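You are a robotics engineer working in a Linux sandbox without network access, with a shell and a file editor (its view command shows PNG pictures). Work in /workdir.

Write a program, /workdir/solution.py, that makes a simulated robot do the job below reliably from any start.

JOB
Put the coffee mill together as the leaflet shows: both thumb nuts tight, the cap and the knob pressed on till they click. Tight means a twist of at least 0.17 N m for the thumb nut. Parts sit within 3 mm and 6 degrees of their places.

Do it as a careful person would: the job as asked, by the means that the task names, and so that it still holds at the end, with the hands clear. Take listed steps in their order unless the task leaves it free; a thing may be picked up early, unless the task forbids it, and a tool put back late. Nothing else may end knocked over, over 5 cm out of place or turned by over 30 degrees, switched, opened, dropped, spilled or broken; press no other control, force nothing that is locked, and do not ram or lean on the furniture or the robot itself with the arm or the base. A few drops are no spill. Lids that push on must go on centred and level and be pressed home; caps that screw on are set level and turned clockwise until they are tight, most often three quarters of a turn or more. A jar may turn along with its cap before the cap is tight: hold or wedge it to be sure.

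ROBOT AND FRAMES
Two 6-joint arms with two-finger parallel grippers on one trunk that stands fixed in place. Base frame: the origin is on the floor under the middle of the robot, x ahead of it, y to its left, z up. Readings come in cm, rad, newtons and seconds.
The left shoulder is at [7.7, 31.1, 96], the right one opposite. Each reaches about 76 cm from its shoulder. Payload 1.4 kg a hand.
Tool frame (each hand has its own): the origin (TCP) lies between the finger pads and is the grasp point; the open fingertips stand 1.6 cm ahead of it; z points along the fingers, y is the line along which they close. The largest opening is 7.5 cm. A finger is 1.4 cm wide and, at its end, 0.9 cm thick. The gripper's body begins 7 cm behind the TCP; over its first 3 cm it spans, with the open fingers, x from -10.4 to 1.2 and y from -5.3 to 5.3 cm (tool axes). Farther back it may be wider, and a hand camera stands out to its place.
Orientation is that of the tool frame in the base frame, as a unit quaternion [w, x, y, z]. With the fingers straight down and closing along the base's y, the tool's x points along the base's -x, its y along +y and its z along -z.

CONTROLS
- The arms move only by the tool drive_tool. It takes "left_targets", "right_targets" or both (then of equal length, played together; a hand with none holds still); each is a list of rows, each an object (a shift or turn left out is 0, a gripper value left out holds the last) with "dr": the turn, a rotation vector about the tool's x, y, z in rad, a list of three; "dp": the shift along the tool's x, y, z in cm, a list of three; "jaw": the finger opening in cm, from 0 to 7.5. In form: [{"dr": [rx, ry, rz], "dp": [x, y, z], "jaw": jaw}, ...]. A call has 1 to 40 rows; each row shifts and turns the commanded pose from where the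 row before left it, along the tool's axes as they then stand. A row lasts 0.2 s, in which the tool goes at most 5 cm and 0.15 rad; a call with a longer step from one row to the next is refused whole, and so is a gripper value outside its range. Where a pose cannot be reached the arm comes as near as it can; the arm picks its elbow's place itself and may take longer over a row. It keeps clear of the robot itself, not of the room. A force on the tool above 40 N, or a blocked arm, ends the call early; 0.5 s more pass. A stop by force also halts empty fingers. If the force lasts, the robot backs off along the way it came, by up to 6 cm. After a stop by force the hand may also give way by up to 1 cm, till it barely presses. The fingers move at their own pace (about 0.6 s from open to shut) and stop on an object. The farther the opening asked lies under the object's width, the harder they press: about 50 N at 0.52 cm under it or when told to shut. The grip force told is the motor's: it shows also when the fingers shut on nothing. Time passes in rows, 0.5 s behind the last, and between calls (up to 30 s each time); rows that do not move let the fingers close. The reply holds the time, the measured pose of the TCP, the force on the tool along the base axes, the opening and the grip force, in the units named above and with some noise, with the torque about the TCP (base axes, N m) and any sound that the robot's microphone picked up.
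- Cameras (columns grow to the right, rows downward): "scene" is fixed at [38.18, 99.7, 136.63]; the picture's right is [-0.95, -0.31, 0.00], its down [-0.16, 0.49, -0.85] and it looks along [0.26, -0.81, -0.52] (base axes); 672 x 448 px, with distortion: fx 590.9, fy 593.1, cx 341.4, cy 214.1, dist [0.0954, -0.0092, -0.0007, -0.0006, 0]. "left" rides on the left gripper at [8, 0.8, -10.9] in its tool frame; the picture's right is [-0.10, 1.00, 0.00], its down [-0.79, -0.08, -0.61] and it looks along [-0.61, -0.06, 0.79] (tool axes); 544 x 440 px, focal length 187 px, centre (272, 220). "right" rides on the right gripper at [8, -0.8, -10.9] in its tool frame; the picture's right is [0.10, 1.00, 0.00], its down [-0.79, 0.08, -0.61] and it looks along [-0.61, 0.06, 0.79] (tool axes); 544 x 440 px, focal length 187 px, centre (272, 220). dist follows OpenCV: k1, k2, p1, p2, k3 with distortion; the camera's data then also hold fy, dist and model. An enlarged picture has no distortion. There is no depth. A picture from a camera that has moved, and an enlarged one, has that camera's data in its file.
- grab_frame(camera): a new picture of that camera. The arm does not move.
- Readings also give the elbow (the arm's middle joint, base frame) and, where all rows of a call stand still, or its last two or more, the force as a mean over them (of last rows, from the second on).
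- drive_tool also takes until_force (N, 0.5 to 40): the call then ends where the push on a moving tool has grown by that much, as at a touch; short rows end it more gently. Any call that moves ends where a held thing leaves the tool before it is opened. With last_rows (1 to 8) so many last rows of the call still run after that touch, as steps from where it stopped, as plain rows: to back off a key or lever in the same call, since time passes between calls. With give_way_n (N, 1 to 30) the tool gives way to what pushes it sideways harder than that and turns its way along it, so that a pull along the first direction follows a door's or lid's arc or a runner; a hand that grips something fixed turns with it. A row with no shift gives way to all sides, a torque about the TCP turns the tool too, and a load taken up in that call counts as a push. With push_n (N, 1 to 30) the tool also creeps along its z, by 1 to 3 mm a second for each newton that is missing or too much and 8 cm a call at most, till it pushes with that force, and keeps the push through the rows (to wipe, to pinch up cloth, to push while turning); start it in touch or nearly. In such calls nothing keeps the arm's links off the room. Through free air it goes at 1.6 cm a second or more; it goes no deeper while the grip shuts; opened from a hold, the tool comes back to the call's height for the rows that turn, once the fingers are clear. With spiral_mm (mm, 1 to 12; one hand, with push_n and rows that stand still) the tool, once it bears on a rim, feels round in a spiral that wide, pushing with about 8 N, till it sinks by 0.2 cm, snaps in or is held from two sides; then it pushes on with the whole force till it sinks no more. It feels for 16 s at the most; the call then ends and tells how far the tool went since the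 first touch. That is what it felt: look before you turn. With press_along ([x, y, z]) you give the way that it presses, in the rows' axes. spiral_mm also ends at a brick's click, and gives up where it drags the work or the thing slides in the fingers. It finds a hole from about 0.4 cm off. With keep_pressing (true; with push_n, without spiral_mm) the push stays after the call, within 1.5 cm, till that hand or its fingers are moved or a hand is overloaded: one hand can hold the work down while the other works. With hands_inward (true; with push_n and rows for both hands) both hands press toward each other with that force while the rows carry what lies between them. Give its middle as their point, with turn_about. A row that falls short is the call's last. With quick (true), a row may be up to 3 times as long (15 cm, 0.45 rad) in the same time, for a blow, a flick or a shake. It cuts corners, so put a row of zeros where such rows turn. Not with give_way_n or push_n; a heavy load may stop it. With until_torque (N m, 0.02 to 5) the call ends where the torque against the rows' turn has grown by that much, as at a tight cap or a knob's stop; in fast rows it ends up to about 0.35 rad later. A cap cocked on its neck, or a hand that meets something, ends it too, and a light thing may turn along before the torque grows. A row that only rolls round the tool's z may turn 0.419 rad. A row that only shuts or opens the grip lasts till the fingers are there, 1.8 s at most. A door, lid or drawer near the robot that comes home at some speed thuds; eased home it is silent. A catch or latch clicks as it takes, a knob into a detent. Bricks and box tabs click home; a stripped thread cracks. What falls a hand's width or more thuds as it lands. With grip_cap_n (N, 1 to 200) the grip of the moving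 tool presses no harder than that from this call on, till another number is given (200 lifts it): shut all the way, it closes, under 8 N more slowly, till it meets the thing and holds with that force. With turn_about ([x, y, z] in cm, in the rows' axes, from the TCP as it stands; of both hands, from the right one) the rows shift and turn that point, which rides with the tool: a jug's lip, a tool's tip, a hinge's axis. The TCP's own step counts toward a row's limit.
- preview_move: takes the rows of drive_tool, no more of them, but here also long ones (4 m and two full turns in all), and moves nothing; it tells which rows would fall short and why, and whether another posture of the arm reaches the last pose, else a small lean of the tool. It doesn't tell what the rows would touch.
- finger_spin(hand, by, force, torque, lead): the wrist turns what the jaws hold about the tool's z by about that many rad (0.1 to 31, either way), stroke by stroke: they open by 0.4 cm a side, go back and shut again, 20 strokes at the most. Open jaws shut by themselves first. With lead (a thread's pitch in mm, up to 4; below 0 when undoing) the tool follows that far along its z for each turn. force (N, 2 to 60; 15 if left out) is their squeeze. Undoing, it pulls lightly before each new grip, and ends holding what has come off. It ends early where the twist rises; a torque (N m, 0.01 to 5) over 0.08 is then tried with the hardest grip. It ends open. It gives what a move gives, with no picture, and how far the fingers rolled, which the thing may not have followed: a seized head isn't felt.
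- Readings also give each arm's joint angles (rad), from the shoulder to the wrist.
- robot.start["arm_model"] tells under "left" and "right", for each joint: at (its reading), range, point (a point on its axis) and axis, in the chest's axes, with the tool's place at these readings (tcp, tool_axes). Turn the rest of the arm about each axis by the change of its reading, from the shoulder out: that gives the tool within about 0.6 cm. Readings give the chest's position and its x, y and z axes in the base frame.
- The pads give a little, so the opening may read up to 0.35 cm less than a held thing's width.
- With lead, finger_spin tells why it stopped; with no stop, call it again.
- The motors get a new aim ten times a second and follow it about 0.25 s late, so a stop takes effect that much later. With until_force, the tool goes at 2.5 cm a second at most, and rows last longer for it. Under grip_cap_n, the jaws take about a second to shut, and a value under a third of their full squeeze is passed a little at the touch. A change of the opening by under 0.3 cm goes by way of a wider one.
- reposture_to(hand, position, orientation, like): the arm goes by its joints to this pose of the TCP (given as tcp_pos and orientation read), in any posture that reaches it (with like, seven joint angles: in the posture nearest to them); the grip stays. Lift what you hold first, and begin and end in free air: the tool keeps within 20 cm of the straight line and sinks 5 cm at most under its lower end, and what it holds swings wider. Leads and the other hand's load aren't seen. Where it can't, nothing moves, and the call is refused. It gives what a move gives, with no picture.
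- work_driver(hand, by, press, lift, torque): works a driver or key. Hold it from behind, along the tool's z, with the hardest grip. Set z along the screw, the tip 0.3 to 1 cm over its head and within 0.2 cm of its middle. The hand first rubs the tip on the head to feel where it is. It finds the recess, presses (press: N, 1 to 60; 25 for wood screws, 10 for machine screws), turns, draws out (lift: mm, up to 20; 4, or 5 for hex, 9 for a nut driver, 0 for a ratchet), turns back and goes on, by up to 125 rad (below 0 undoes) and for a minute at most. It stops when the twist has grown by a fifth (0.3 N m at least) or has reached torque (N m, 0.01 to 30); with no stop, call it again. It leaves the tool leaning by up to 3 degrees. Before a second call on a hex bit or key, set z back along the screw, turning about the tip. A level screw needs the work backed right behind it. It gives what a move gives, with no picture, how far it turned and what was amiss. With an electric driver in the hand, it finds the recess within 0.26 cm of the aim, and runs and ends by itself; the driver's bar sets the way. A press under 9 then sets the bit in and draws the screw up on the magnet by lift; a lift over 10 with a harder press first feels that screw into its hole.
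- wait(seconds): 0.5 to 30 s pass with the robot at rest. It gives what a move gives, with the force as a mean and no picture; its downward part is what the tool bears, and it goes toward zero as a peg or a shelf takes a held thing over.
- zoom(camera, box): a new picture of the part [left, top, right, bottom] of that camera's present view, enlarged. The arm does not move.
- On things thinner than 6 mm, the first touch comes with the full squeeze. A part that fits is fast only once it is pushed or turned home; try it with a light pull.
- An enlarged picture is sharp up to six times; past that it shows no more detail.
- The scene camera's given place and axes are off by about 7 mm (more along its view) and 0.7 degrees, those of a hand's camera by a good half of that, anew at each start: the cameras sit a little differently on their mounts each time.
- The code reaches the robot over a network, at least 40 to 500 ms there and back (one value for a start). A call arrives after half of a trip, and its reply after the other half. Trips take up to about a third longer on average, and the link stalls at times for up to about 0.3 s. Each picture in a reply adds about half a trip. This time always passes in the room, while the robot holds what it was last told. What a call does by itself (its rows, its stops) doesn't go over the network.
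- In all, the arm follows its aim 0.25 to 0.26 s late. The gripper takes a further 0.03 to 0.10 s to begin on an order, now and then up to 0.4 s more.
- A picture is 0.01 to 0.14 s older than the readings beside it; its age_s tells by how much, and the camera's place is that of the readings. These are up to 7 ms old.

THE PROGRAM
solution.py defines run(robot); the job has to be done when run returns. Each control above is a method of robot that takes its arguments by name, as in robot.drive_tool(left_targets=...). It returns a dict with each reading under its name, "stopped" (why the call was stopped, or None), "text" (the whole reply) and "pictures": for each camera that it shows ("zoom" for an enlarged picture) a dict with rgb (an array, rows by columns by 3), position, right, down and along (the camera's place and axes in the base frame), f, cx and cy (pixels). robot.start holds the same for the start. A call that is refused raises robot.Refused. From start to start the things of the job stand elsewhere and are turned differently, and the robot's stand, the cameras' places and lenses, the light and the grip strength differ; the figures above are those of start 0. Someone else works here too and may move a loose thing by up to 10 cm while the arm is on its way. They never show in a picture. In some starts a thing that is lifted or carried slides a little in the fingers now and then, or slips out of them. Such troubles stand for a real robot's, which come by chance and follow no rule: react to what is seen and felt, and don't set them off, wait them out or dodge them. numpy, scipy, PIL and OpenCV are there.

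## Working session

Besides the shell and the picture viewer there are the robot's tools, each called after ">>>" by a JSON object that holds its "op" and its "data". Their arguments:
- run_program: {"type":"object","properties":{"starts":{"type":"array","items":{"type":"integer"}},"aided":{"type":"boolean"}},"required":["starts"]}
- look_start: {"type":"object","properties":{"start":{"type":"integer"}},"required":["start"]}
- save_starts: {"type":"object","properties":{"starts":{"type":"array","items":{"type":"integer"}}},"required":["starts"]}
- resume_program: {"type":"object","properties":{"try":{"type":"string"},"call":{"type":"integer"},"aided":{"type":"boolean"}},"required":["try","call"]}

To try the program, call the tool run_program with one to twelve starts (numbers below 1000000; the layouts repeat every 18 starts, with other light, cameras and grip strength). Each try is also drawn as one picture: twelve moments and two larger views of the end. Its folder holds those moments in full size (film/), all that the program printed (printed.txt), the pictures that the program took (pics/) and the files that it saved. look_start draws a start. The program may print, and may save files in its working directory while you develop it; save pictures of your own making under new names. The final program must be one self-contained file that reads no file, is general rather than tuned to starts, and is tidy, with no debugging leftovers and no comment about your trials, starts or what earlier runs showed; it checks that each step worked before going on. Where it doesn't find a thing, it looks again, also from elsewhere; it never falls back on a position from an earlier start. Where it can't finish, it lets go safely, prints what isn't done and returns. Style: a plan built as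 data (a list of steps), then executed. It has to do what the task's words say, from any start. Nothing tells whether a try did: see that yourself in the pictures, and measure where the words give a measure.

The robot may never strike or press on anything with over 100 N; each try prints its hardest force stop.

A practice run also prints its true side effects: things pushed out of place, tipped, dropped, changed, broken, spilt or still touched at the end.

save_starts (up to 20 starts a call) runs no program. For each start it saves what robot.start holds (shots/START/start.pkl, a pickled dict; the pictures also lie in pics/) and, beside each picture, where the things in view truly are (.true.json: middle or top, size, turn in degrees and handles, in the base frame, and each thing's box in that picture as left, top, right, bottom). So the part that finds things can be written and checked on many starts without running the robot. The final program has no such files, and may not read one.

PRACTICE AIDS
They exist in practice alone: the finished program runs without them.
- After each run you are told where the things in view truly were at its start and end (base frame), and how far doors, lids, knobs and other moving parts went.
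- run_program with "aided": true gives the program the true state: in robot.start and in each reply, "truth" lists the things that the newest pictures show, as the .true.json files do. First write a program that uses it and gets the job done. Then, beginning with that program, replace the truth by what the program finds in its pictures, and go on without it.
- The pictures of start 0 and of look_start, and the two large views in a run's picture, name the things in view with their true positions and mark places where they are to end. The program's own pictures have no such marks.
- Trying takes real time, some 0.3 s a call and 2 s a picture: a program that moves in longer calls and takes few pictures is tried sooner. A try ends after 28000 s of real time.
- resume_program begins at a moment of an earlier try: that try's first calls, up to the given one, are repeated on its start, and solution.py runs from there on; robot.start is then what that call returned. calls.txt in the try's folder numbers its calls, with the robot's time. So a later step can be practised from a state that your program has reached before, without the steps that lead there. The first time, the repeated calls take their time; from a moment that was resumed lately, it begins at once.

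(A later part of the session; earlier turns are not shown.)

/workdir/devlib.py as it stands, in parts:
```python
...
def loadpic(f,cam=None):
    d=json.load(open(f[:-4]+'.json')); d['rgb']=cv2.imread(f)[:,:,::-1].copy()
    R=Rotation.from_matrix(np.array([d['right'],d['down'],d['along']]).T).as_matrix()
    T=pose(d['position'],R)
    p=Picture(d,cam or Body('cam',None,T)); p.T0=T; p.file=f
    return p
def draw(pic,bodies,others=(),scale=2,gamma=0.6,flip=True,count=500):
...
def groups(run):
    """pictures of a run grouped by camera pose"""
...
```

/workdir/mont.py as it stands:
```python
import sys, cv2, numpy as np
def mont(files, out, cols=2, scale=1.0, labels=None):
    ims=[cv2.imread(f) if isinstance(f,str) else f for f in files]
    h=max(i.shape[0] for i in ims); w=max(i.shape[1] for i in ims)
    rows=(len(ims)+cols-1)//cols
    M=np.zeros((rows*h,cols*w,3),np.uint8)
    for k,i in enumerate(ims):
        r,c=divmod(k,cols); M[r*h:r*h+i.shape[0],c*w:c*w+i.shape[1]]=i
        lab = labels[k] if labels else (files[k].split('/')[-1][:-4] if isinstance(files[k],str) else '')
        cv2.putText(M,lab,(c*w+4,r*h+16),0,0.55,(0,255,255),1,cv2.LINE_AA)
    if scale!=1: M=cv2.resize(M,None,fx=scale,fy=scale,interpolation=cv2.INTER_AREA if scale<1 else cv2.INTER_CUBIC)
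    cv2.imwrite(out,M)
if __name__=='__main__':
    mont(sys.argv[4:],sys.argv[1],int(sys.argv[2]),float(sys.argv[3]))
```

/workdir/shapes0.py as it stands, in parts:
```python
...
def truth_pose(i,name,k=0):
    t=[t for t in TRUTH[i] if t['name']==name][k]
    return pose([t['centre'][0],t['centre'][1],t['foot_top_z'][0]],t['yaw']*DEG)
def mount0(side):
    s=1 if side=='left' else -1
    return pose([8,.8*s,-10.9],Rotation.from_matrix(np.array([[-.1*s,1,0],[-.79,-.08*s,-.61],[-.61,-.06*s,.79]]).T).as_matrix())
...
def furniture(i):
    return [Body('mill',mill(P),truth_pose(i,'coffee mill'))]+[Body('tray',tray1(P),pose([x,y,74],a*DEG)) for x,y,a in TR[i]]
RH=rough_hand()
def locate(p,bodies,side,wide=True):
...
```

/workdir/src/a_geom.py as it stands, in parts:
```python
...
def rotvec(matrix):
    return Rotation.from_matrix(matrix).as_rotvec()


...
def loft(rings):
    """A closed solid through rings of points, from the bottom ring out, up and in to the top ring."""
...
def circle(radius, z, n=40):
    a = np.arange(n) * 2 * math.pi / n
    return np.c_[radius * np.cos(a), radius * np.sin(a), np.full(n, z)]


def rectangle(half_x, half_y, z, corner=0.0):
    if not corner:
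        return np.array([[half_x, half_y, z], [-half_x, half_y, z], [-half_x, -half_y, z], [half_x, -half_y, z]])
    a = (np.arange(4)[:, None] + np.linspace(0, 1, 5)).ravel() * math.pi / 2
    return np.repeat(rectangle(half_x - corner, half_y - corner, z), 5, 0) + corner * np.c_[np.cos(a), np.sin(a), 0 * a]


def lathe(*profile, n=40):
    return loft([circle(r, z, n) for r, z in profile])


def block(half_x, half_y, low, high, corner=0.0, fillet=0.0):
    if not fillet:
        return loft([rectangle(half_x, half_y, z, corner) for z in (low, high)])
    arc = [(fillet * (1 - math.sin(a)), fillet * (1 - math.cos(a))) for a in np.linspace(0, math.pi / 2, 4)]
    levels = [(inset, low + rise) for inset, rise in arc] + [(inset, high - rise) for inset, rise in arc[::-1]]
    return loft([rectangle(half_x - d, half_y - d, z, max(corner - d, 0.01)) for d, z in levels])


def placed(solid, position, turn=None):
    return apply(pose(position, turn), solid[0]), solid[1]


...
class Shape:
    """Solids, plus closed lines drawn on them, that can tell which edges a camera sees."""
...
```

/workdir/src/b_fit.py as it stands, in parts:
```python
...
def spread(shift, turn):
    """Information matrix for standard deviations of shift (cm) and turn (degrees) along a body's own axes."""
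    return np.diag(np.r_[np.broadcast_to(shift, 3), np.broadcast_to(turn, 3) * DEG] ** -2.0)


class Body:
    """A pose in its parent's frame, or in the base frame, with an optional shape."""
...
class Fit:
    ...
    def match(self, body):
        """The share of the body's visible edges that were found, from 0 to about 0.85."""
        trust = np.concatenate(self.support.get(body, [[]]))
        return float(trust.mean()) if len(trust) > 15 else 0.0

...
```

View /workdir/v/a.png

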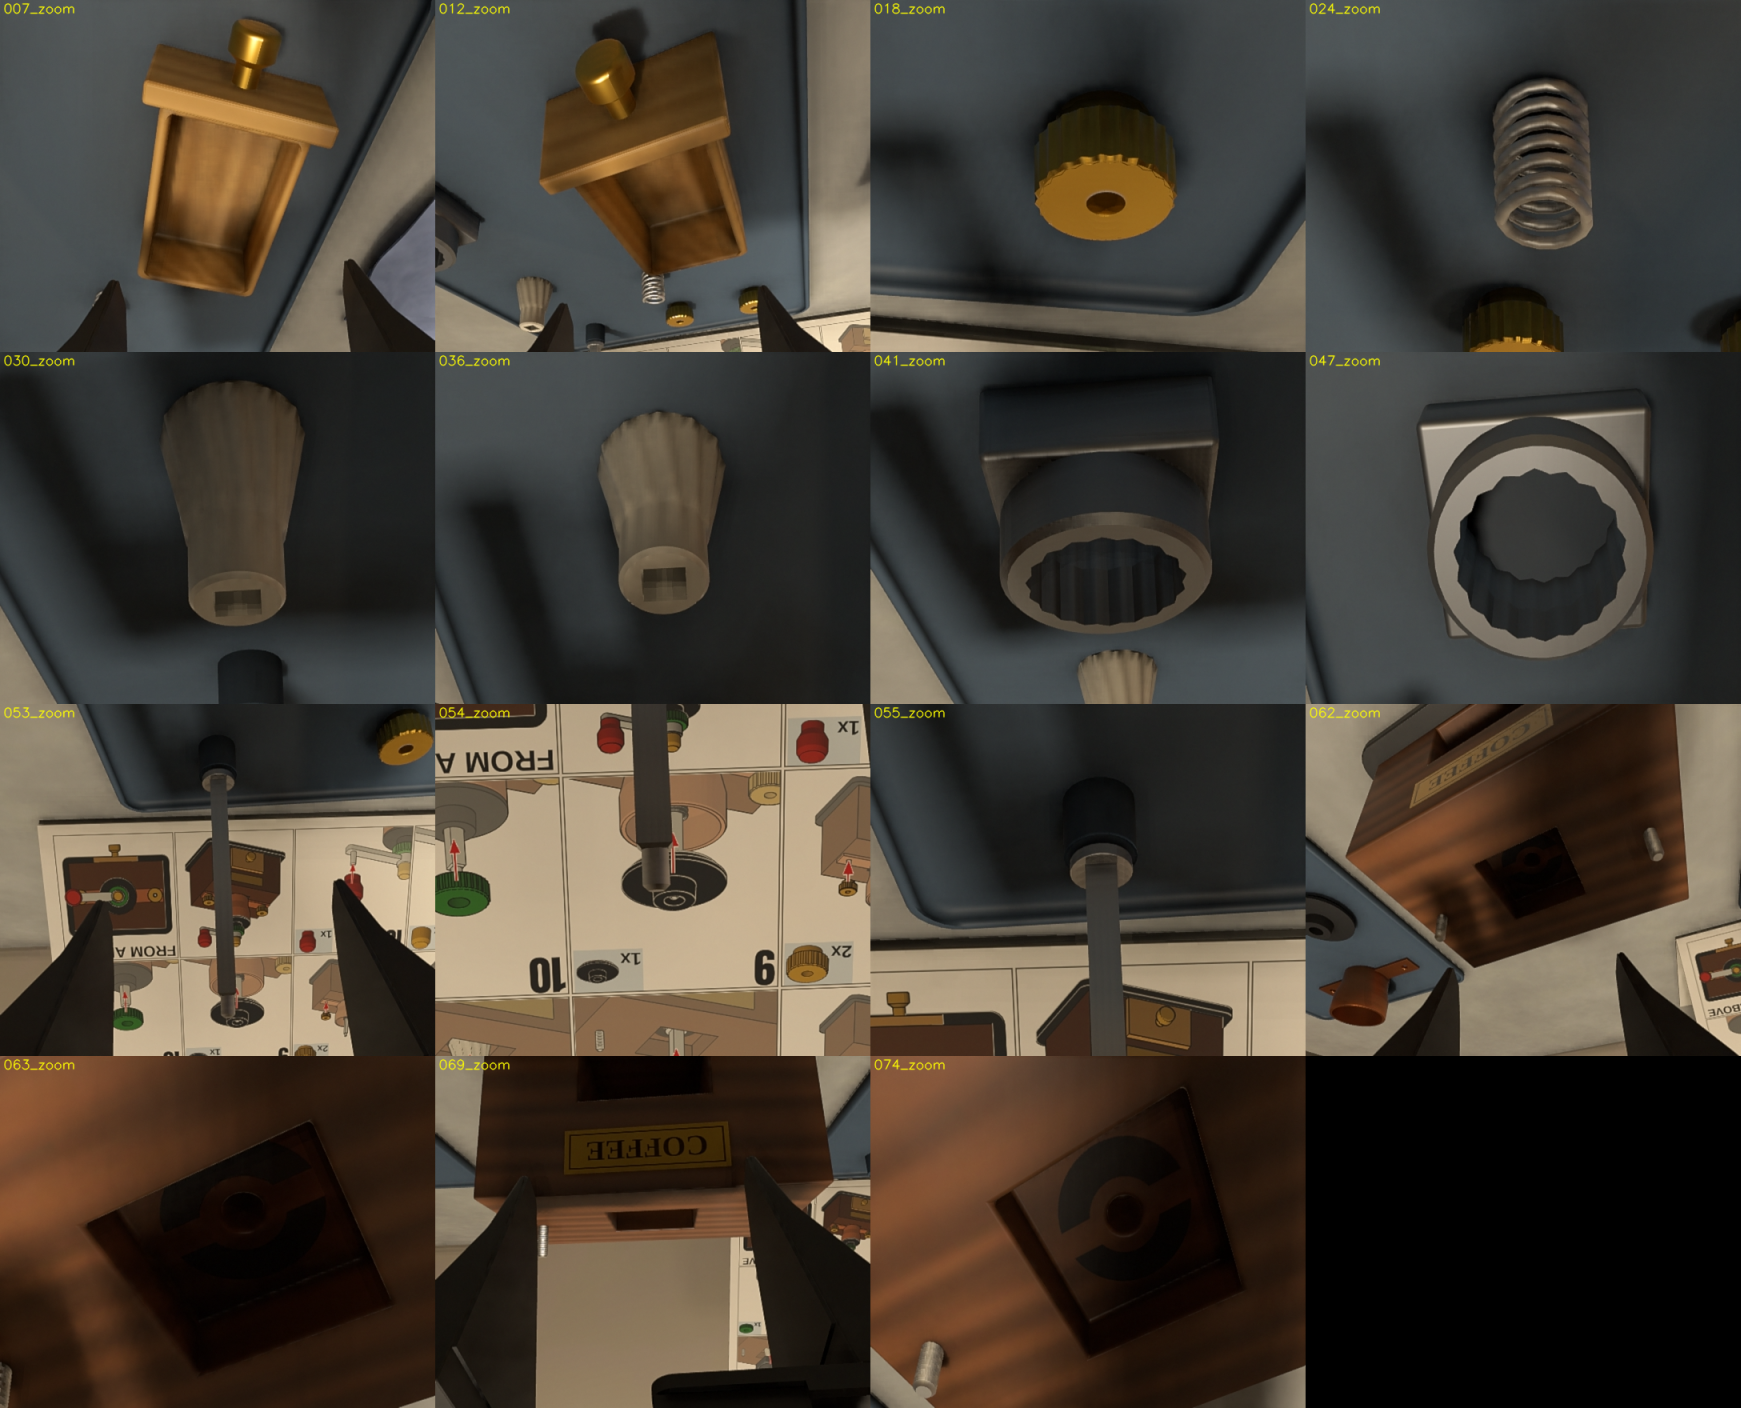

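View /workdir/v/b.png

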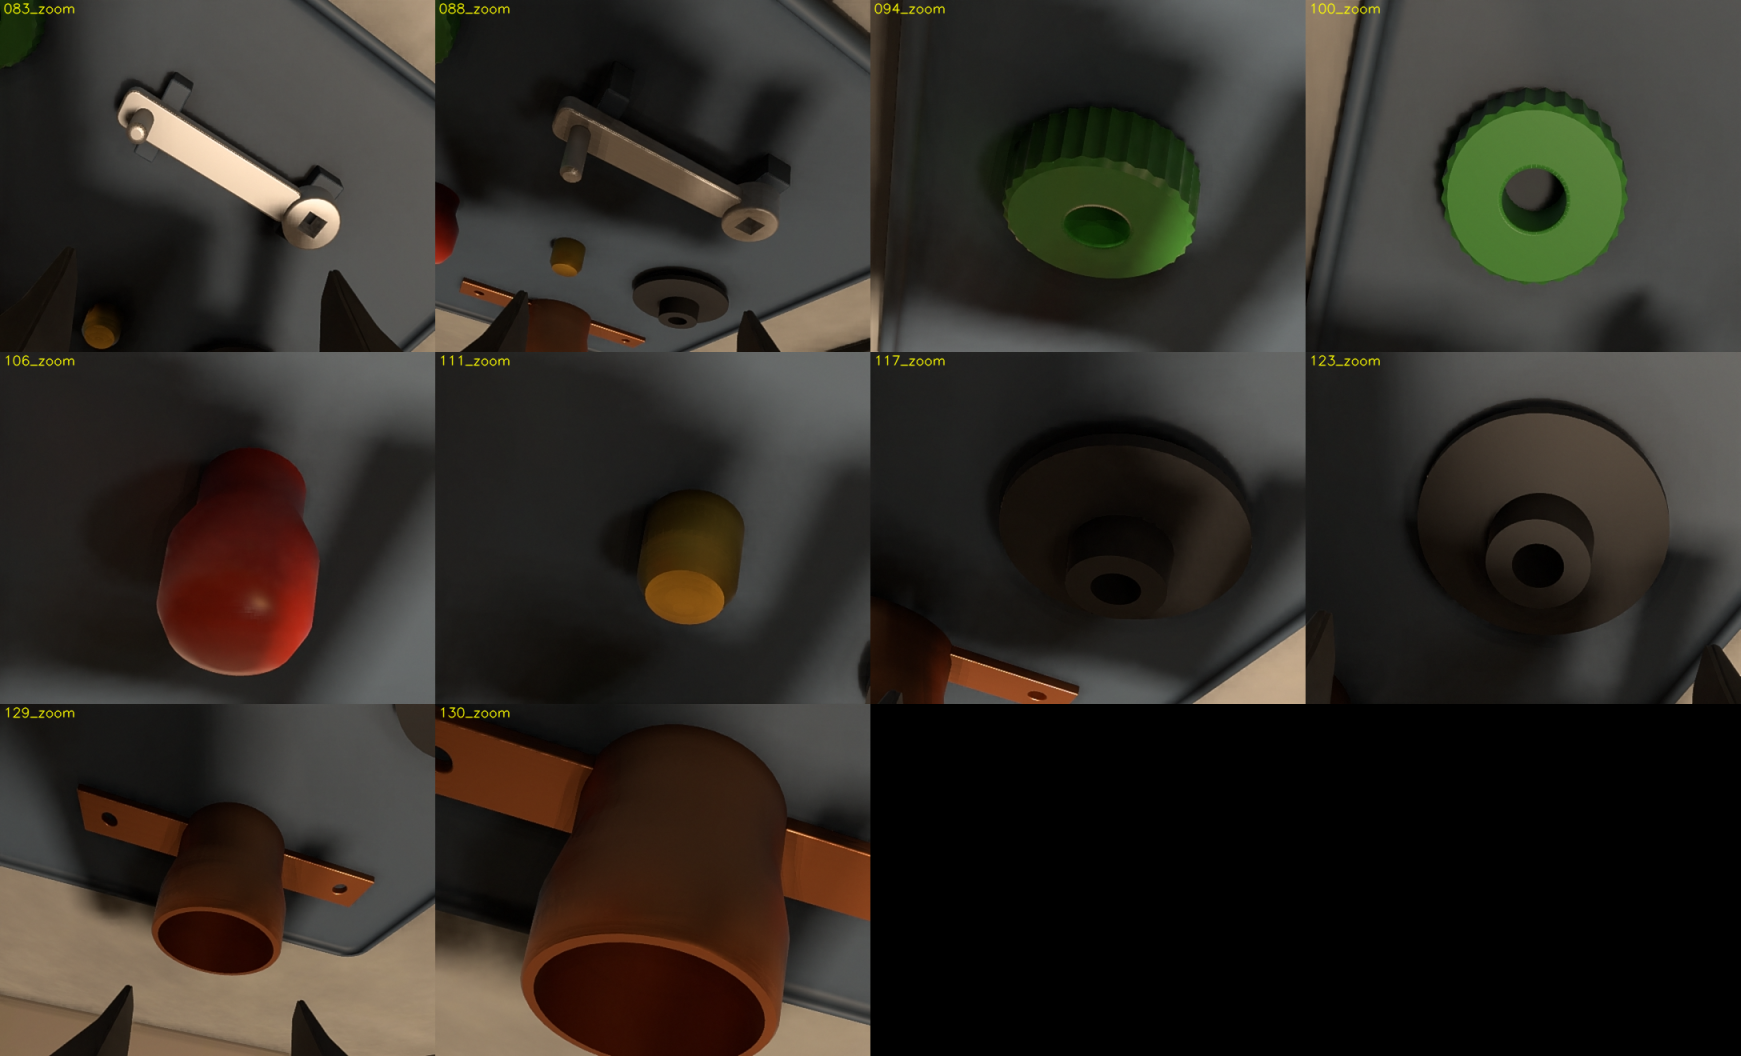

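View /workdir/start0/pics/000_scene.png

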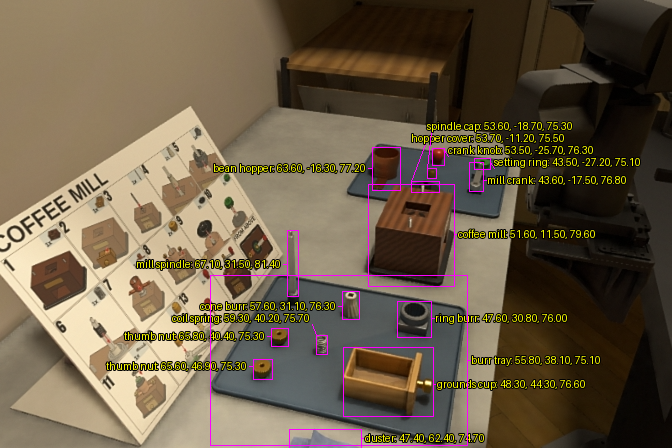

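```bash
cd /workdir && cat m1.py && python - <<'E'
import pickle
T=pickle.load(open('truth0.pkl','rb'))
for i in (0,5):
    for t in T[i]: print(i,t)
E
ls runs/004_start5/pics | grep png | tr '\n' ' '
```

```text
from shapes0 import *
import time
P['t2y']=16
bod=[];views=[];pri={};B={};show=[]
RH=rough_hand()
for run,i in (('004_start0',0),('004_start5',5),('002_start0',0),('003_start0',0)):
    if not any(b.name==f'mill{i}' for b in B):
        m=Body(f'mill{i}',mill(P),truth_pose(i,'coffee mill'))
        t1=Body(f't1{i}',tray1(P),truth_pose(0,'burr tray') if i==0 else pose([48.3,35.4,74],-90*DEG))
        t2=Body(f't2{i}',tray1(P),pose([53.6,-18.2,74],-91*DEG) if i==0 else truth_pose(5,'crank tray'))
        B[m]=mill;B[t1]=tray1;B[t2]=tray1
        for b in (m,t1,t2): pri[b]=(b.T.copy(),spread([.03,.03,.001],[.001,.001,.3]))
    m,t1,t2=[[b for b in B if b.name==n+str(i)][0] for n in ('mill','t1','t2')]
    for g in groups(run):
        hand=g[0].size[0]==544
        g=[p for p in g if 'scene' not in p.file]
        if not g or '000_' in g[0].file: continue
        cam=g[0].camera; oth=[m,t1,t2]
        if hand: oth.append(Body('hand',RH,inv(mount0('right' if 'right' in g[0].file else 'left')),cam))
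        if hand and len(Outline(g[0],m,oth))<100: continue
        pr=(g[0].T0,spread(1,3 if hand else 1))
        coarse(g[:1] if hand else g,[m,t1,t2],oth,r=2.4,step=.3)
        f=Fit([(p,b) for p in g[:1 if hand else 20] for b in (m,t1,t2)],{cam:pr},oth,width=.8)
        f=Fit([(p,b) for p in g for b in (m,t1,t2)],{cam:pr},oth,width=.4)
        print(g[0].file[-24:],round(f.match(m),2),round(f.match(t1),2),round(f.match(t2),2),(cam.T-g[0].T0)[:3,3],rotvec(cam.T[:3,:3]@g[0].T0[:3,:3].T)/DEG)
        pri[cam]=pr; views+=[(p,b,oth) for p in g for b in (m,t1,t2)]; show+=[(p,[m,t1,t2],oth) for p in g]
names='mx my mh bh bc bf px sx sr ox o0 o1 lx l0 l1 t1x t1y th tc tf'.split()
bundle(P,names,B,views,pri)
bundle(P,names,B,views,pri,bands=(.15,.06,.06))
pickle.dump(P,open('P1.pkl','wb'))
sel=[s for s in show if any(k in s[0].file for k in ('002_start0/pics/011','004_start0/pics/062','004_start0/pics/069','004_start0/pics/068'))]
mont([draw(p,b,o,1.5,flip='002_s' not in p.file) for p,b,o in sel],'pics/a.png',2)
0 {'name': 'coffee mill', 'centre': [51.6, 11.5, 79.6], 'size': [17.0, 13.0, 11.2], 'yaw': -89.0, 'tilt': 0, 'foot_top_z': [74.0, 85.2], 'box': [403, 246, 506, 306]}
0 {'name': 'grounds cup', 'centre': [48.3, 44.3, 76.6], 'size': [7.0, 11.3, 4.3], 'yaw': -88.0, 'tilt': 0, 'foot_top_z': [74.5, 78.8], 'box': [517, 266, 544, 296]}
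0 {'name': 'mill spindle', 'centre': [67.1, 31.5, 81.4], 'size': [1.6, 1.6, 13.8], 'yaw': -88.0, 'tilt': 0, 'foot_top_z': [74.5, 88.3], 'box': [460, 306, 495, 345]}
0 {'name': 'cone burr', 'centre': [57.6, 31.1, 76.3], 'size': [2.8, 2.8, 3.6], 'yaw': -88.0, 'tilt': 0, 'foot_top_z': [74.5, 78.1]}
0 {'name': 'coil spring', 'centre': [59.3, 40.2, 75.7], 'size': [1.7, 1.7, 2.4], 'yaw': -88.0, 'tilt': 0, 'foot_top_z': [74.5, 76.9], 'box': [495, 292, 508, 301]}
0 {'name': 'ring burr', 'centre': [47.6, 30.8, 76.0], 'size': [4.4, 4.4, 3.0], 'yaw': -88.0, 'tilt': 0, 'foot_top_z': [74.5, 77.5], 'box': [494, 261, 525, 279]}
0 {'name': 'bean hopper', 'centre': [63.6, -16.3, 77.2], 'size': [14.6, 6.1, 5.5], 'yaw': -91.0, 'tilt': 0, 'foot_top_z': [74.5, 80.0]}
0 {'name': 'hopper cover', 'centre': [53.7, -11.2, 75.5], 'size': [6.0, 6.0, 2.1], 'yaw': -91.0, 'tilt': 0, 'foot_top_z': [74.5, 76.6], 'box': [368, 253, 380, 263]}
0 {'name': 'setting ring', 'centre': [43.5, -27.2, 75.1], 'size': [3.4, 3.4, 1.2], 'yaw': -91.0, 'tilt': 0, 'foot_top_z': [74.5, 75.7]}
0 {'name': 'mill crank', 'centre': [43.6, -17.5, 76.8], 'size': [9.2, 2.2, 2.7], 'yaw': -91.0, 'tilt': 0, 'foot_top_z': [75.5, 78.2], 'box': [350, 227, 385, 240]}
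0 {'name': 'thumb nut', 'centre': [65.6, 46.9, 75.3], 'size': [2.4, 2.4, 1.6], 'yaw': -88.0, 'tilt': 0, 'foot_top_z': [74.5, 76.1], 'box': [496, 304, 507, 311]}
0 {'name': 'thumb nut', 'centre': [65.8, 40.4, 75.3], 'size': [2.4, 2.4, 1.6], 'yaw': -88.0, 'tilt': 0, 'foot_top_z': [74.5, 76.1], 'box': [480, 302, 491, 309]}
0 {'name': 'spindle cap', 'centre': [53.6, -18.7, 75.3], 'size': [1.8, 1.8, 1.6], 'yaw': -91.0, 'tilt': 0, 'foot_top_z': [74.5, 76.1]}
0 {'name': 'crank knob', 'centre': [53.5, -25.7, 76.3], 'size': [2.8, 2.8, 3.6], 'yaw': -91.0, 'tilt': 0, 'foot_top_z': [74.5, 78.0]}
0 {'name': 'duster', 'centre': [47.4, 62.4, 74.7], 'corners': [[57.5, 70.1, 74.5], [38.9, 70.2, 74.7], [38.8, 54.6, 75.3], [57.5, 55.2, 74.1]], 'top_z': 76.7}
0 {'name': 'burr tray', 'centre': [55.8, 38.1, 75.1], 'size': [26.0, 32.0, 2.2], 'yaw': -88.0, 'tilt': 0, 'foot_top_z': [74.0, 76.2], 'box': [436, 246, 544, 316]}
5 {'name': 'coffee mill', 'centre': [52.2, 11.8, 79.6], 'size': [17.0, 13.0, 11.2], 'yaw': -94.0, 'tilt': 0, 'foot_top_z': [74.0, 85.2], 'box': [341, 208, 431, 274]}
5 {'name': 'grounds cup', 'centre': [41.0, 41.9, 76.6], 'size': [7.0, 11.3, 4.3], 'yaw': -90.0, 'tilt': 0, 'foot_top_z': [74.5, 78.8], 'box': [481, 181, 544, 229]}
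5 {'name': 'mill spindle', 'centre': [59.3, 28.3, 81.4], 'size': [1.6, 1.6, 13.8], 'yaw': -90.0, 'tilt': 0, 'foot_top_z': [74.5, 88.3], 'box': [416, 257, 452, 298]}
5 {'name': 'cone burr', 'centre': [49.8, 28.4, 76.3], 'size': [2.8, 2.8, 3.6], 'yaw': -90.0, 'tilt': 0, 'foot_top_z': [74.5, 78.1], 'box': [427, 224, 447, 239]}
5 {'name': 'coil spring', 'centre': [51.8, 37.4, 75.7], 'size': [1.7, 1.7, 2.4], 'yaw': -90.0, 'tilt': 0, 'foot_top_z': [74.5, 76.9], 'box': [457, 233, 471, 243]}
5 {'name': 'ring burr', 'centre': [39.8, 28.4, 76.0], 'size': [4.4, 4.4, 3.0], 'yaw': -90.0, 'tilt': 0, 'foot_top_z': [74.5, 77.5], 'box': [444, 184, 481, 208]}
5 {'name': 'bean hopper', 'centre': [58.0, -12.1, 77.2], 'size': [14.6, 6.1, 5.5], 'yaw': -88.0, 'tilt': 0, 'foot_top_z': [74.5, 80.0], 'box': [247, 239, 301, 269]}
5 {'name': 'hopper cover', 'centre': [47.8, -7.5, 75.5], 'size': [6.0, 6.0, 2.1], 'yaw': -88.0, 'tilt': 0, 'foot_top_z': [74.5, 76.6], 'box': [284, 207, 309, 228]}
5 {'name': 'setting ring', 'centre': [38.5, -24.1, 75.1], 'size': [3.4, 3.4, 1.2], 'yaw': -88.0, 'tilt': 0, 'foot_top_z': [74.5, 75.7], 'box': [213, 168, 231, 186]}
5 {'name': 'mill crank', 'centre': [38.1, -14.4, 76.8], 'size': [9.2, 2.2, 2.7], 'yaw': -88.0, 'tilt': 0, 'foot_top_z': [75.5, 78.2], 'box': [247, 174, 293, 186]}
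5 {'name': 'thumb nut', 'centre': [58.4, 43.8, 75.3], 'size': [2.4, 2.4, 1.6], 'yaw': -90.0, 'tilt': 0, 'foot_top_z': [74.5, 76.1], 'box': [462, 250, 475, 259]}
5 {'name': 'thumb nut', 'centre': [58.3, 37.3, 75.3], 'size': [2.4, 2.4, 1.6], 'yaw': -90.0, 'tilt': 0, 'foot_top_z': [74.5, 76.1], 'box': [441, 250, 454, 259]}
5 {'name': 'spindle cap', 'centre': [48.1, -15.0, 75.3], 'size': [1.8, 1.8, 1.6], 'yaw': -88.0, 'tilt': 0, 'foot_top_z': [74.5, 76.1], 'box': [261, 213, 269, 222]}
5 {'name': 'crank knob', 'centre': [48.4, -22.0, 76.3], 'size': [2.8, 2.8, 3.6], 'yaw': -88.0, 'tilt': 0, 'foot_top_z': [74.5, 78.0], 'box': [228, 212, 241, 228]}
5 {'name': 'crank tray', 'centre': [48.1, -14.5, 74.9], 'size': [26.0, 32.0, 1.8], 'yaw': -88.0, 'tilt': 0, 'foot_top_z': [74.0, 75.8], 'box': [199, 145, 335, 262]}
5 {'name': 'duster', 'centre': [42.4, 62.4, 74.7], 'corners': [[52.5, 70.1, 74.5], [33.9, 70.2, 74.7], [33.8, 54.6, 75.3], [52.5, 55.2, 74.1]], 'top_z': 76.7, 'box': [517, 216, 544, 240]}
000_left.png 000_right.png 000_scene.png 006_left.png 007_zoom.png 011_left.png 013_zoom.png 017_left.png 018_zoom.png 023_left.png 024_zoom.png 029_left.png 030_zoom.png 035_left.png 036_zoom.png 041_left.png 042_zoom.png 046_left.png 048_zoom.png 052_left.png 053_zoom.png 055_zoom.png 056_zoom.png 062_left.png 063_zoom.png 064_zoom.png 069_left.png 070_zoom.png 077_right.png 078_zoom.png 083_right.png 084_zoom.png 089_right.png 090_zoom.png 095_right.png 096_zoom.png 101_right.png 102_zoom.png 107_right.png 108_zoom.png 112_right.png 113_zoom.png 118_right.png 119_zoom.png 124_right.png 125_zoom.png 126_zoom.png 131_right.png 132_zoom.png 
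```

```bash
cd /workdir && export OMP_NUM_THREADS=1 && cat > m5.py <<'E'
from shapes0 import *
out={}
for run,i in (('004_start0',0),('004_start5',5)):
    F=furniture(i)
    for g in groups(run):
        if '000_' in g[0].file or g[0].size[0]!=544: continue
        side='right' if 'right' in g[0].file else 'left'
        s,f=locate(g[0],F,side)
        cam=g[0].camera
        print(g[0].file[-22:],round(s,2),[round(f.match(b),2) for b in F],(cam.T-g[0].T0)[:3,3],rotvec(cam.T[:3,:3]@g[0].T0[:3,:3].T)/DEG)
        for p in g: out[p.file]=(cam.T.copy(),side,i,g[0].file)
pickle.dump(out,open('survey.pkl','wb'))
E
time python m5.py
python - <<'E'
import cv2,numpy as np
from mont import mont
def br(f):
    im=cv2.imread(f).astype(float); m=np.quantile(im,.995); return (255*np.clip(im/m,0,1)**.6).astype(np.uint8)[::-1,::-1].copy()
fs=[f'runs/004_start5/pics/{k}_zoom.png' for k in '007 013 018 024 030 042 055 056 064 078 084 090 102 108 113 125'.split()]
mont([br(f) for f in fs],'v/a.png',4,.85,[f[-12:-9] for f in fs])
E
```

```text
art0/pics/006_left.png 0.8 [0.75, 0.82, 0.0] [-1.18 -0.17 -0.3 ] [-0.97 -2.64  3.11]
art0/pics/011_left.png 0.8 [0.79, 0.82, 0.0] [-1.14 -0.49  0.  ] [-0.61 -1.33  2.31]
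art0/pics/017_left.png 0.83 [0.0, 0.83, 0.0] [ 0.05 -1.13 -0.22] [-5.45  0.54 -2.28]
art0/pics/023_left.png 0.83 [0.0, 0.83, 0.0] [ 0.65  0.2  -0.31] [-2.77 -0.35  2.34]
art0/pics/029_left.png 0.75 [0.73, 0.83, 0.0] [-0.82 -0.26 -0.18] [-2.93 -1.53  2.02]
art0/pics/035_left.png 0.78 [0.72, 0.84, 0.0] [-0.91 -0.49  0.03] [-0.67 -2.06  2.55]
art0/pics/040_left.png 0.7 [0.76, 0.63, 0.0] [-1.04 -0.62 -0.09] [-1.38 -2.26  2.4 ]
art0/pics/046_left.png 0.8 [0.76, 0.84, 0.0] [-0.9  -0.57 -0.04] [-0.03 -2.26  2.6 ]
art0/pics/052_left.png 0.81 [0.8, 0.83, 0.0] [-0.85 -0.98 -0.16] [-1.19 -2.11  2.28]
art0/pics/061_left.png 0.8 [0.78, 0.85, 0.79] [-1.28 -0.54 -0.21] [-0.86 -1.97  2.57]
art0/pics/068_left.png 0.76 [0.79, 0.77, 0.72] [-1.03 -0.69 -0.3 ] [-1.89 -2.    2.32]
art0/pics/073_left.png 0.79 [0.73, 0.85, 0.78] [-1.3  -0.65 -0.24] [-0.78 -1.82  2.28]
rt0/pics/082_right.png 0.76 [0.7, 0.6, 0.84] [ 0.07 -0.3   1.06] [-3.45  0.35  5.77]
rt0/pics/087_right.png 0.75 [0.76, 0.63, 0.76] [-0.56 -0.78  0.28] [-5.67 -0.86  2.98]
rt0/pics/093_right.png 0.75 [0.74, 0.0, 0.76] [-0.47 -0.32  0.74] [-5.62  1.29  3.48]
rt0/pics/099_right.png 0.79 [0.79, 0.0, 0.81] [-0.16 -0.15  1.04] [-2.76  1.45  5.85]
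rt0/pics/105_right.png 0.83 [0.81, 0.82, 0.86] [-0.21 -0.43  0.74] [-5.64  1.47  3.65]
rt0/pics/110_right.png 0.78 [0.78, 0.0, 0.78] [-0.25 -0.53  0.73] [-6.03  0.59  3.34]
rt0/pics/116_right.png 0.79 [0.75, 0.0, 0.83] [-0.33 -0.65  0.56] [-6.29 -0.05  3.35]
rt0/pics/122_right.png 0.83 [0.79, 0.0, 0.87] [-0.21 -0.35  0.79] [-4.58  0.1   5.74]
rt0/pics/128_right.png 0.73 [0.0, 0.85, 0.63] [-0.57 -0.09  0.5 ] [-6.27  1.28  3.02]
art5/pics/006_left.png 0.77 [0.69, 0.84, 0.0] [-0.3   0.23 -0.44] [-0.56  0.11  0.98]
art5/pics/011_left.png 0.78 [0.77, 0.79, 0.77] [ 0.03 -0.55 -0.2 ] [0.14 0.57 0.91]
art5/pics/017_left.png 0.85 [0.0, 0.85, 0.0] [-0.48 -0.8  -1.06] [-3.05  4.16 -2.12]
art5/pics/023_left.png 0.74 [0.71, 0.83, 0.0] [ 0.36 -0.43 -0.08] [0.08 0.73 1.24]
art5/pics/029_left.png 0.77 [0.76, 0.81, 0.0] [ 0.16 -0.17 -0.15] [0.37 0.31 1.04]
art5/pics/035_left.png 0.82 [0.79, 0.85, 0.0] [ 0.14 -0.05 -0.11] [0.75 0.36 0.71]
art5/pics/041_left.png 0.69 [0.75, 0.61, 0.77] [ 0.05 -0.15 -0.27] [ 0.44 -0.07  1.18]
art5/pics/046_left.png 0.76 [0.78, 0.74, 0.69] [-0.09 -0.51 -0.01] [1.43 0.28 1.13]
art5/pics/052_left.png 0.75 [0.73, 0.85, 0.0] [ 0.09 -0.28 -0.17] [0.42 0.44 0.78]
art5/pics/062_left.png 0.81 [0.79, 0.85, 0.77] [ 0.07 -0.15 -0.24] [ 1.21 -0.15  1.01]
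art5/pics/069_left.png 0.81 [0.8, 0.84, 0.77] [ 0.11  0.07 -0.36] [ 0.87 -0.36  0.92]
rt5/pics/077_right.png 0.82 [0.0, 0.74, 0.86] [-0.16 -0.04  0.04] [ 0.62  0.68 -2.27]
rt5/pics/083_right.png 0.76 [0.75, 0.66, 0.81] [ 0.13 -0.38  0.1 ] [ 1.1   1.24 -0.71]
rt5/pics/089_right.png 0.77 [0.72, 0.82, 0.81] [ 0.06 -0.05  0.61] [ 1.6   1.47 -0.74]
rt5/pics/095_right.png 0.77 [0.78, 0.0, 0.77] [ 0.11 -0.29  0.44] [ 1.43  1.26 -2.13]
rt5/pics/101_right.png 0.79 [0.73, 0.0, 0.84] [-0.56 -0.07  0.35] [ 1.59  0.7  -1.98]
rt5/pics/107_right.png 0.74 [0.7, 0.8, 0.77] [ 0.23 -0.43  0.36] [ 1.37  1.58 -0.69]
rt5/pics/112_right.png 0.79 [0.74, 0.83, 0.84] [ 0.36 -0.52  0.23] [ 1.01  1.62 -0.58]
rt5/pics/118_right.png 0.82 [0.78, 0.84, 0.86] [ 0.33 -0.27  0.07] [ 0.71  1.19 -1.45]
rt5/pics/124_right.png 0.76 [0.84, 0.0, 0.58] [ 0.16 -0.33  0.2 ] [ 1.51  1.38 -0.46]
rt5/pics/131_right.png 0.77 [0.81, 0.0, 0.65] [ 0.27 -0.54  0.16] [ 1.77  1.15 -0.56]
real	0m50.741s
user	0m49.575s
sys	0m0.676s
```

View /workdir/v/a.png

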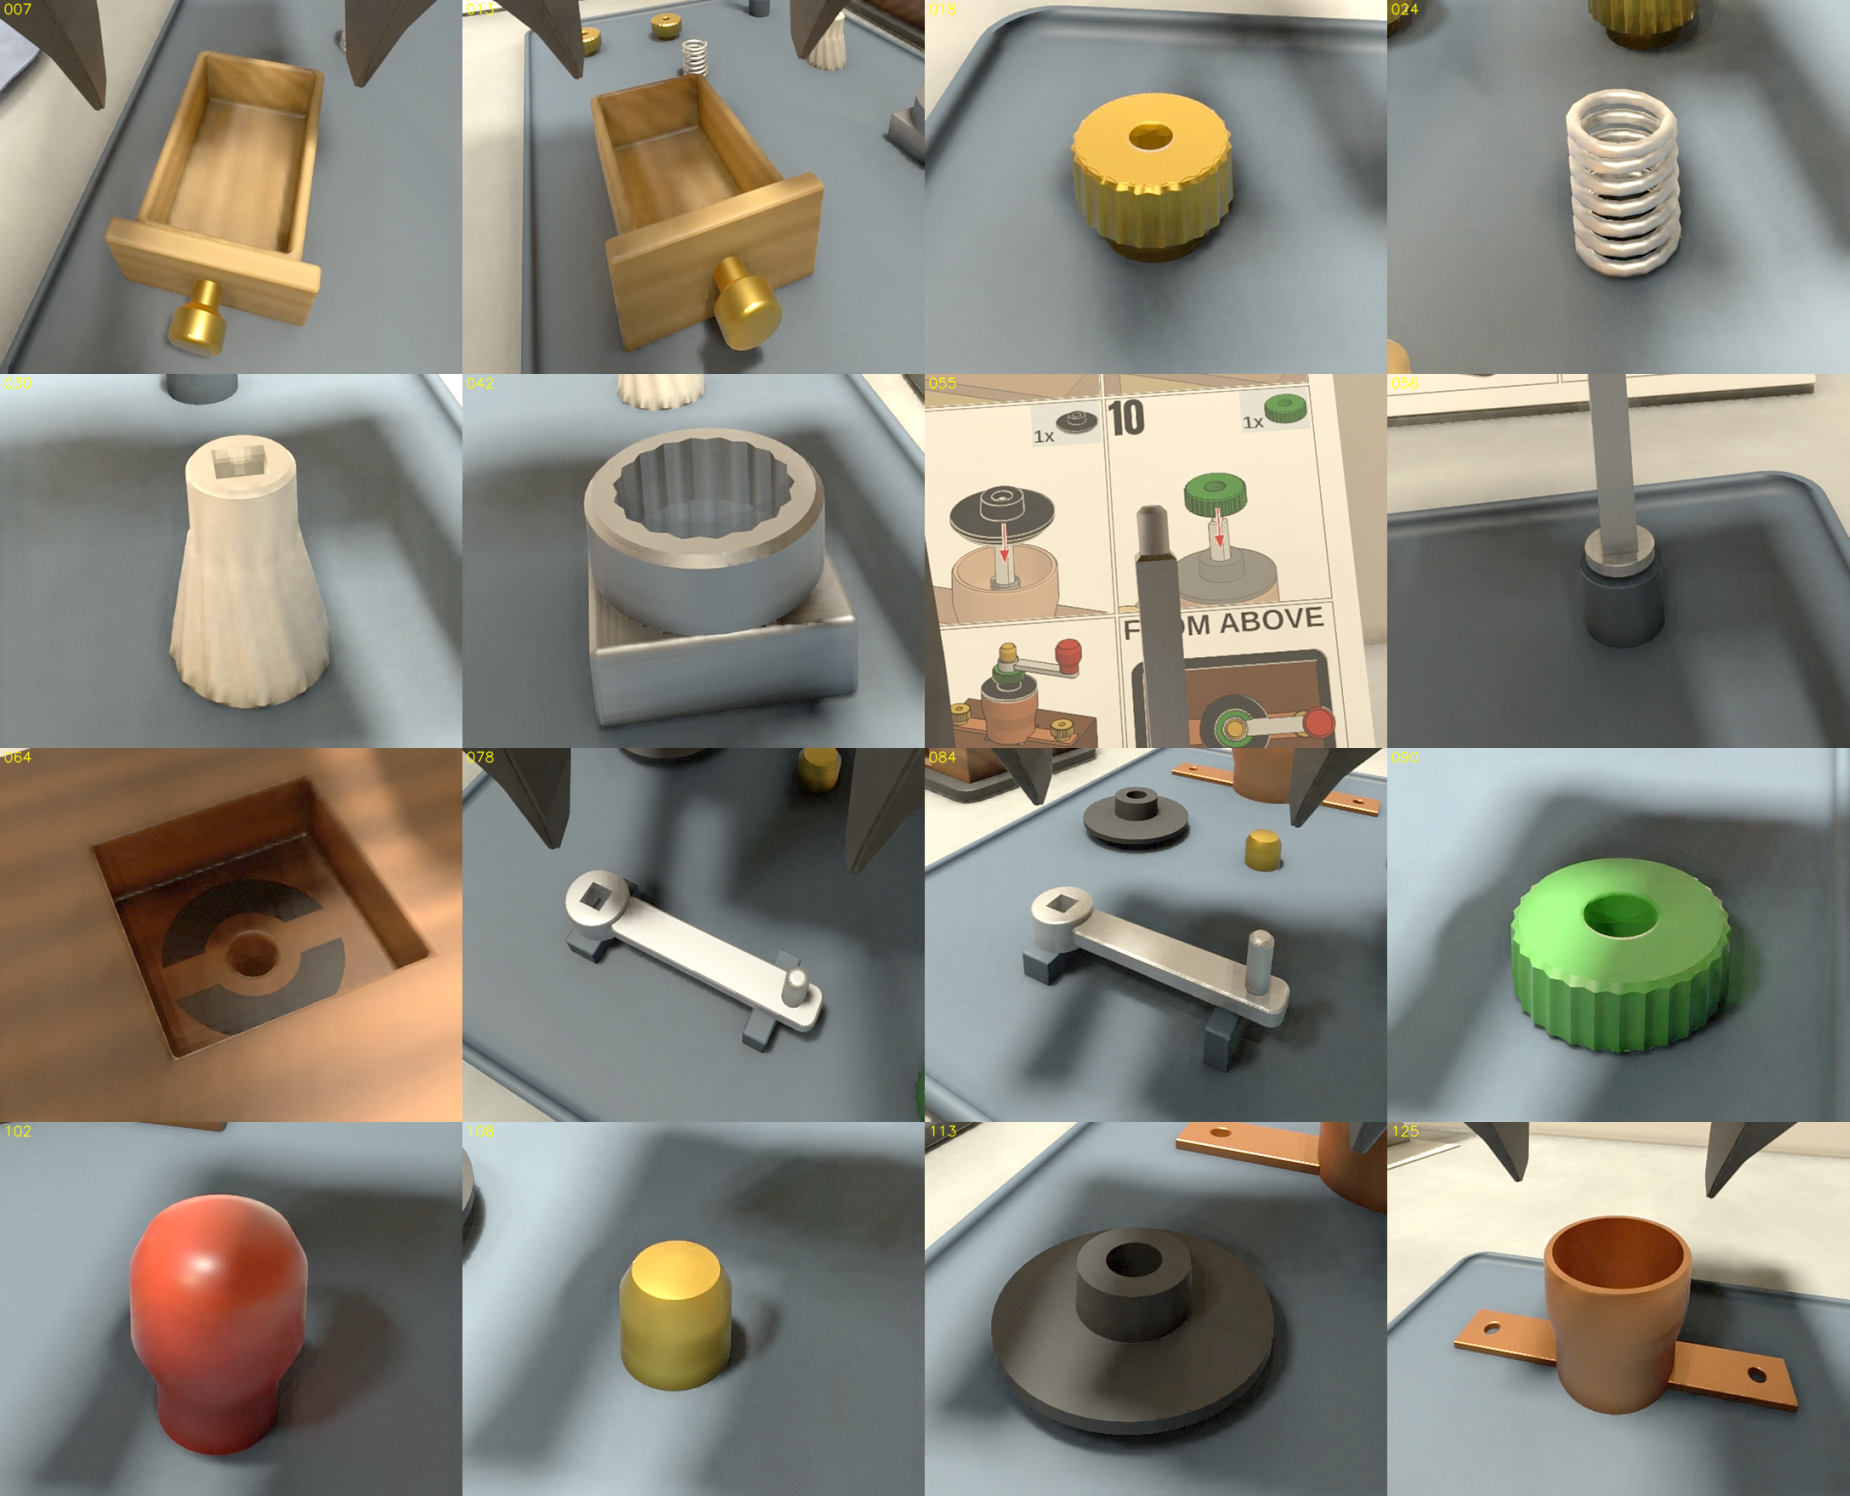

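```bash
cd /workdir && export OMP_NUM_THREADS=1 && cat > shapes1.py <<'E'
from shapes0 import *
Q=dict(
 d_bx=2.8,d_y0=-2.2,d_y1=5.65,d_z0=0.02,d_z1=3.5,d_w=.3,d_px=3.5,d_py=-3.1,d_pz=4.3,d_kz=2.15,d_sr=.4,d_k0=-4.2,d_k1=-4.55,d_kr=.85,d_k2=-5.65,
 n_r=1.17,n_z0=.45,n_z1=1.6,n_b=.8,n_h=.32,
 s_r=.83,s_h=2.4,s_i=.62,
 c_r=1.38,c_z0=.1,c_r1=.88,c_z1=2.4,c_n=.85,c_z2=3.5,c_t=.76,c_h=3.6,c_s=.43,
 r_b=2.2,r_bz=1.4,r_r=2.15,r_z=2.85,r_t=2.0,r_h=3.0,r_i=1.55,
 p_c=.8,p_c0=1.7,p_c1=2.0,p_s=.4,p_z=12.6,p_z2=12.8,p_r=.3,p_h=13.8,p_hr=1.0,
 h_fx=7.3,h_fy=1.2,h_fz=.3,h_hr=.38,h_hx=6.0,h_r0=2.55,h_z1=2.0,h_r1=3.05,h_z2=4.2,h_h=5.5,h_i=2.8,
 v_r=3.0,v_z0=.4,v_z1=.7,v_zb=1.0,v_b=1.2,v_h=2.1,v_i=.6,v_lr=2.6,
 g_r=1.68,g_h=1.2,g_i=.6,g_t=1.6,
 k_r=1.1,k_h=1.3,k_x=-3.5,k_s=.43,k_by=.7,k_b0=.4,k_b1=.9,k_e=4.6,k_px=3.8,k_pr=.33,k_ph=2.7,
 a_r=.9,a_z=1.25,a_t=.7,a_h=1.6,
 b_r0=1.0,b_z0=.8,b_r1=1.4,b_z1=1.7,b_z2=2.8,b_r3=1.15,b_z3=3.3,b_r4=.6,b_h=3.55,
)
ALONG_Y=rot([-math.pi/2,0,0])
def drawer(p):
    m=(p['d_y0']+p['d_y1'])/2; h=(p['d_y1']-p['d_y0'])/2; w=p['d_w']
    box=loft([rectangle(p['d_bx'],h,p['d_z0'],.3),rectangle(p['d_bx'],h,p['d_z1'],.3),rectangle(p['d_bx']-w,h-w,p['d_z1'],.05),rectangle(p['d_bx']-w,h-w,.4,.05)])
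    panel=block(p['d_px'],(p['d_y0']-p['d_py'])/2,0,p['d_pz'],.15,.14)
    knob=lathe((p['d_kr']-.2,p['d_k2']),(p['d_kr'],p['d_k2']+.2),(p['d_kr'],p['d_k1']),(p['d_sr'],p['d_k0']),(p['d_sr'],p['d_py']),n=24)
    return Shape([placed(box,(0,m,0)),placed(panel,(0,(p['d_y0']+p['d_py'])/2,0)),placed(knob,(0,0,p['d_kz']),ALONG_Y)])
def nut(p): return Shape([lathe((p['n_b'],0),(p['n_b'],p['n_z0']),(p['n_r'],p['n_z0']),(p['n_r'],p['n_z1']))],[circle(p['n_h'],p['n_z1'])])
def spring(p): return Shape([lathe((p['s_r']-.1,0),(p['s_r'],.1),(p['s_r'],p['s_h']-.1),(p['s_r']-.1,p['s_h']))],[circle(p['s_i'],p['s_h'])],crease=60*DEG)
def cone(p): return Shape([lathe((p['c_r'],0),(p['c_r'],p['c_z0']),(p['c_r1'],p['c_z1']),(p['c_n'],p['c_z2']),(p['c_t'],p['c_h']))],[rectangle(p['c_s'],p['c_s'],p['c_h'])])
def ring(p): return Shape([block(p['r_b'],p['r_b'],0,p['r_bz'],.16,.15),lathe((p['r_r'],p['r_bz']),(p['r_r'],p['r_z']),(p['r_t'],p['r_h']),(p['r_i'],p['r_h']),(p['r_i'],.01))])
def spindle(p): return Shape([lathe((p['p_c'],p['p_c0']),(p['p_c'],p['p_c1'])),loft([rectangle(p['p_s'],p['p_s'],p['p_c1']),rectangle(p['p_s'],p['p_s'],p['p_z']),rectangle(p['p_r'],p['p_r'],p['p_z2'])]),
    lathe((p['p_r'],p['p_z2']),(p['p_r'],p['p_h']-.12),(p['p_r']-.12,p['p_h']),n=20),lathe((p['p_hr'],0),(p['p_hr'],p['p_c0']))])
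def hopper(p): return Shape([block(p['h_fx'],p['h_fy'],0,p['h_fz']),lathe((p['h_r0'],0),(p['h_r0'],p['h_z1']),(p['h_r1'],p['h_z2']),(p['h_r1'],p['h_h']),(p['h_i'],p['h_h']),(p['h_r0']-.25,.5))],
    [circle(p['h_hr'],p['h_fz'],20)+[s*p['h_hx'],0,0] for s in (1,-1)])
def cover(p): return Shape([lathe((p['v_lr'],0),(p['v_lr'],p['v_z0']),(p['v_r'],p['v_z0']),(p['v_r'],p['v_z1']),(p['v_b'],p['v_zb']),(p['v_b'],p['v_h']))],[circle(p['v_i'],p['v_h'])])
def setting(p): return Shape([lathe((p['g_r'],0),(p['g_r'],p['g_h']))],[circle(p['g_i'],p['g_h'])])
def crank(p):
    hub=lathe((p['k_r']-.08,0),(p['k_r'],.08),(p['k_r'],p['k_h']-.08),(p['k_r']-.08,p['k_h']))
    x0=p['k_x']+.7; bar=block((p['k_e']-x0)/2,p['k_by'],p['k_b0'],p['k_b1'],.3)
    pin=lathe((p['k_pr'],p['k_b1']),(p['k_pr'],p['k_ph']-.12),(p['k_pr']-.12,p['k_ph']),n=20)
    return Shape([placed(hub,(p['k_x'],0,0)),placed(bar,((p['k_e']+x0)/2,0,0)),placed(pin,(p['k_px'],0,0))],[rectangle(p['k_s'],p['k_s'],p['k_h'])+[p['k_x'],0,0]],crease=60*DEG)
def cap(p): return Shape([lathe((p['a_r'],0),(p['a_r'],p['a_z']),(p['a_t'],p['a_h']))])
def knob(p): return Shape([lathe((p['b_r0'],0),(p['b_r0'],p['b_z0']),(p['b_r1'],p['b_z1']),(p['b_r1'],p['b_z2']),(p['b_r3'],p['b_z3']),(p['b_r4'],p['b_h']))],crease=70*DEG)
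PARTS={'grounds cup':(drawer,'d_'),'thumb nut':(nut,'n_'),'coil spring':(spring,'s_'),'cone burr':(cone,'c_'),'ring burr':(ring,'r_'),'mill spindle':(spindle,'p_'),'bean hopper':(hopper,'h_'),
 'hopper cover':(cover,'v_'),'setting ring':(setting,'g_'),'mill crank':(crank,'k_'),'spindle cap':(cap,'a_'),'crank knob':(knob,'b_')}
if os.path.exists('/workdir/Q1.pkl'): Q.update(pickle.load(open('/workdir/Q1.pkl','rb')))
def parts(i):
    out=[]
    for n,(fn,_) in PARTS.items():
        for k in range(2 if n=='thumb nut' else 1): out.append(Body(n,fn(Q),truth_pose(i,n,k)))
    return out
def survey():
    S=pickle.load(open('/workdir/survey.pkl','rb')); cams={}; pics=[]
    for f,(T,side,i,first) in S.items():
        if first not in cams: cams[first]=Body('cam',None,T); cams[first].side=side; cams[first].i=i; cams[first].hand=Body('hand',RH,inv(mount0(side)),cams[first])
        pics.append(loadpic(f,cams[first]))
    return pics
E
cat > m6.py <<'E'
from shapes1 import *
pics=survey()
W={i:(furniture(i),parts(i)) for i in (0,5)}
# refine cameras with the parts at their true places
cams={p.camera for p in pics}
for c in cams:
    F,B=W[c.i]; ps=[p for p in pics if p.camera is c]
    T0=c.T.copy()
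    pr={c:(T0,spread(.5,1.5))}
    Fit([(ps[0],b) for b in F+B],pr,F+B+[c.hand],width=.8)
    Fit([(p,b) for p in ps for b in F+B],pr,F+B+[c.hand],width=.3)
S=pickle.load(open('survey.pkl','rb'))
for p in pics: S[p.file]=(p.camera.T.copy(),)+S[p.file][1:]
pickle.dump(S,open('survey.pkl','wb'))
sel=[p for p in pics if 'start5' in p.file and p.file[-12:-9] in '007 013 018 024 030 042 055 056 064 078 084 090 102 108 113 125'.split()]
mont([draw(p,sum(W[5],[]),[p.camera.hand],1,.7) for p in sel],'v/a.png',4,.85)
E
time python m6.py
```

```text
real	0m23.708s
user	0m22.729s
sys	0m0.944s
```

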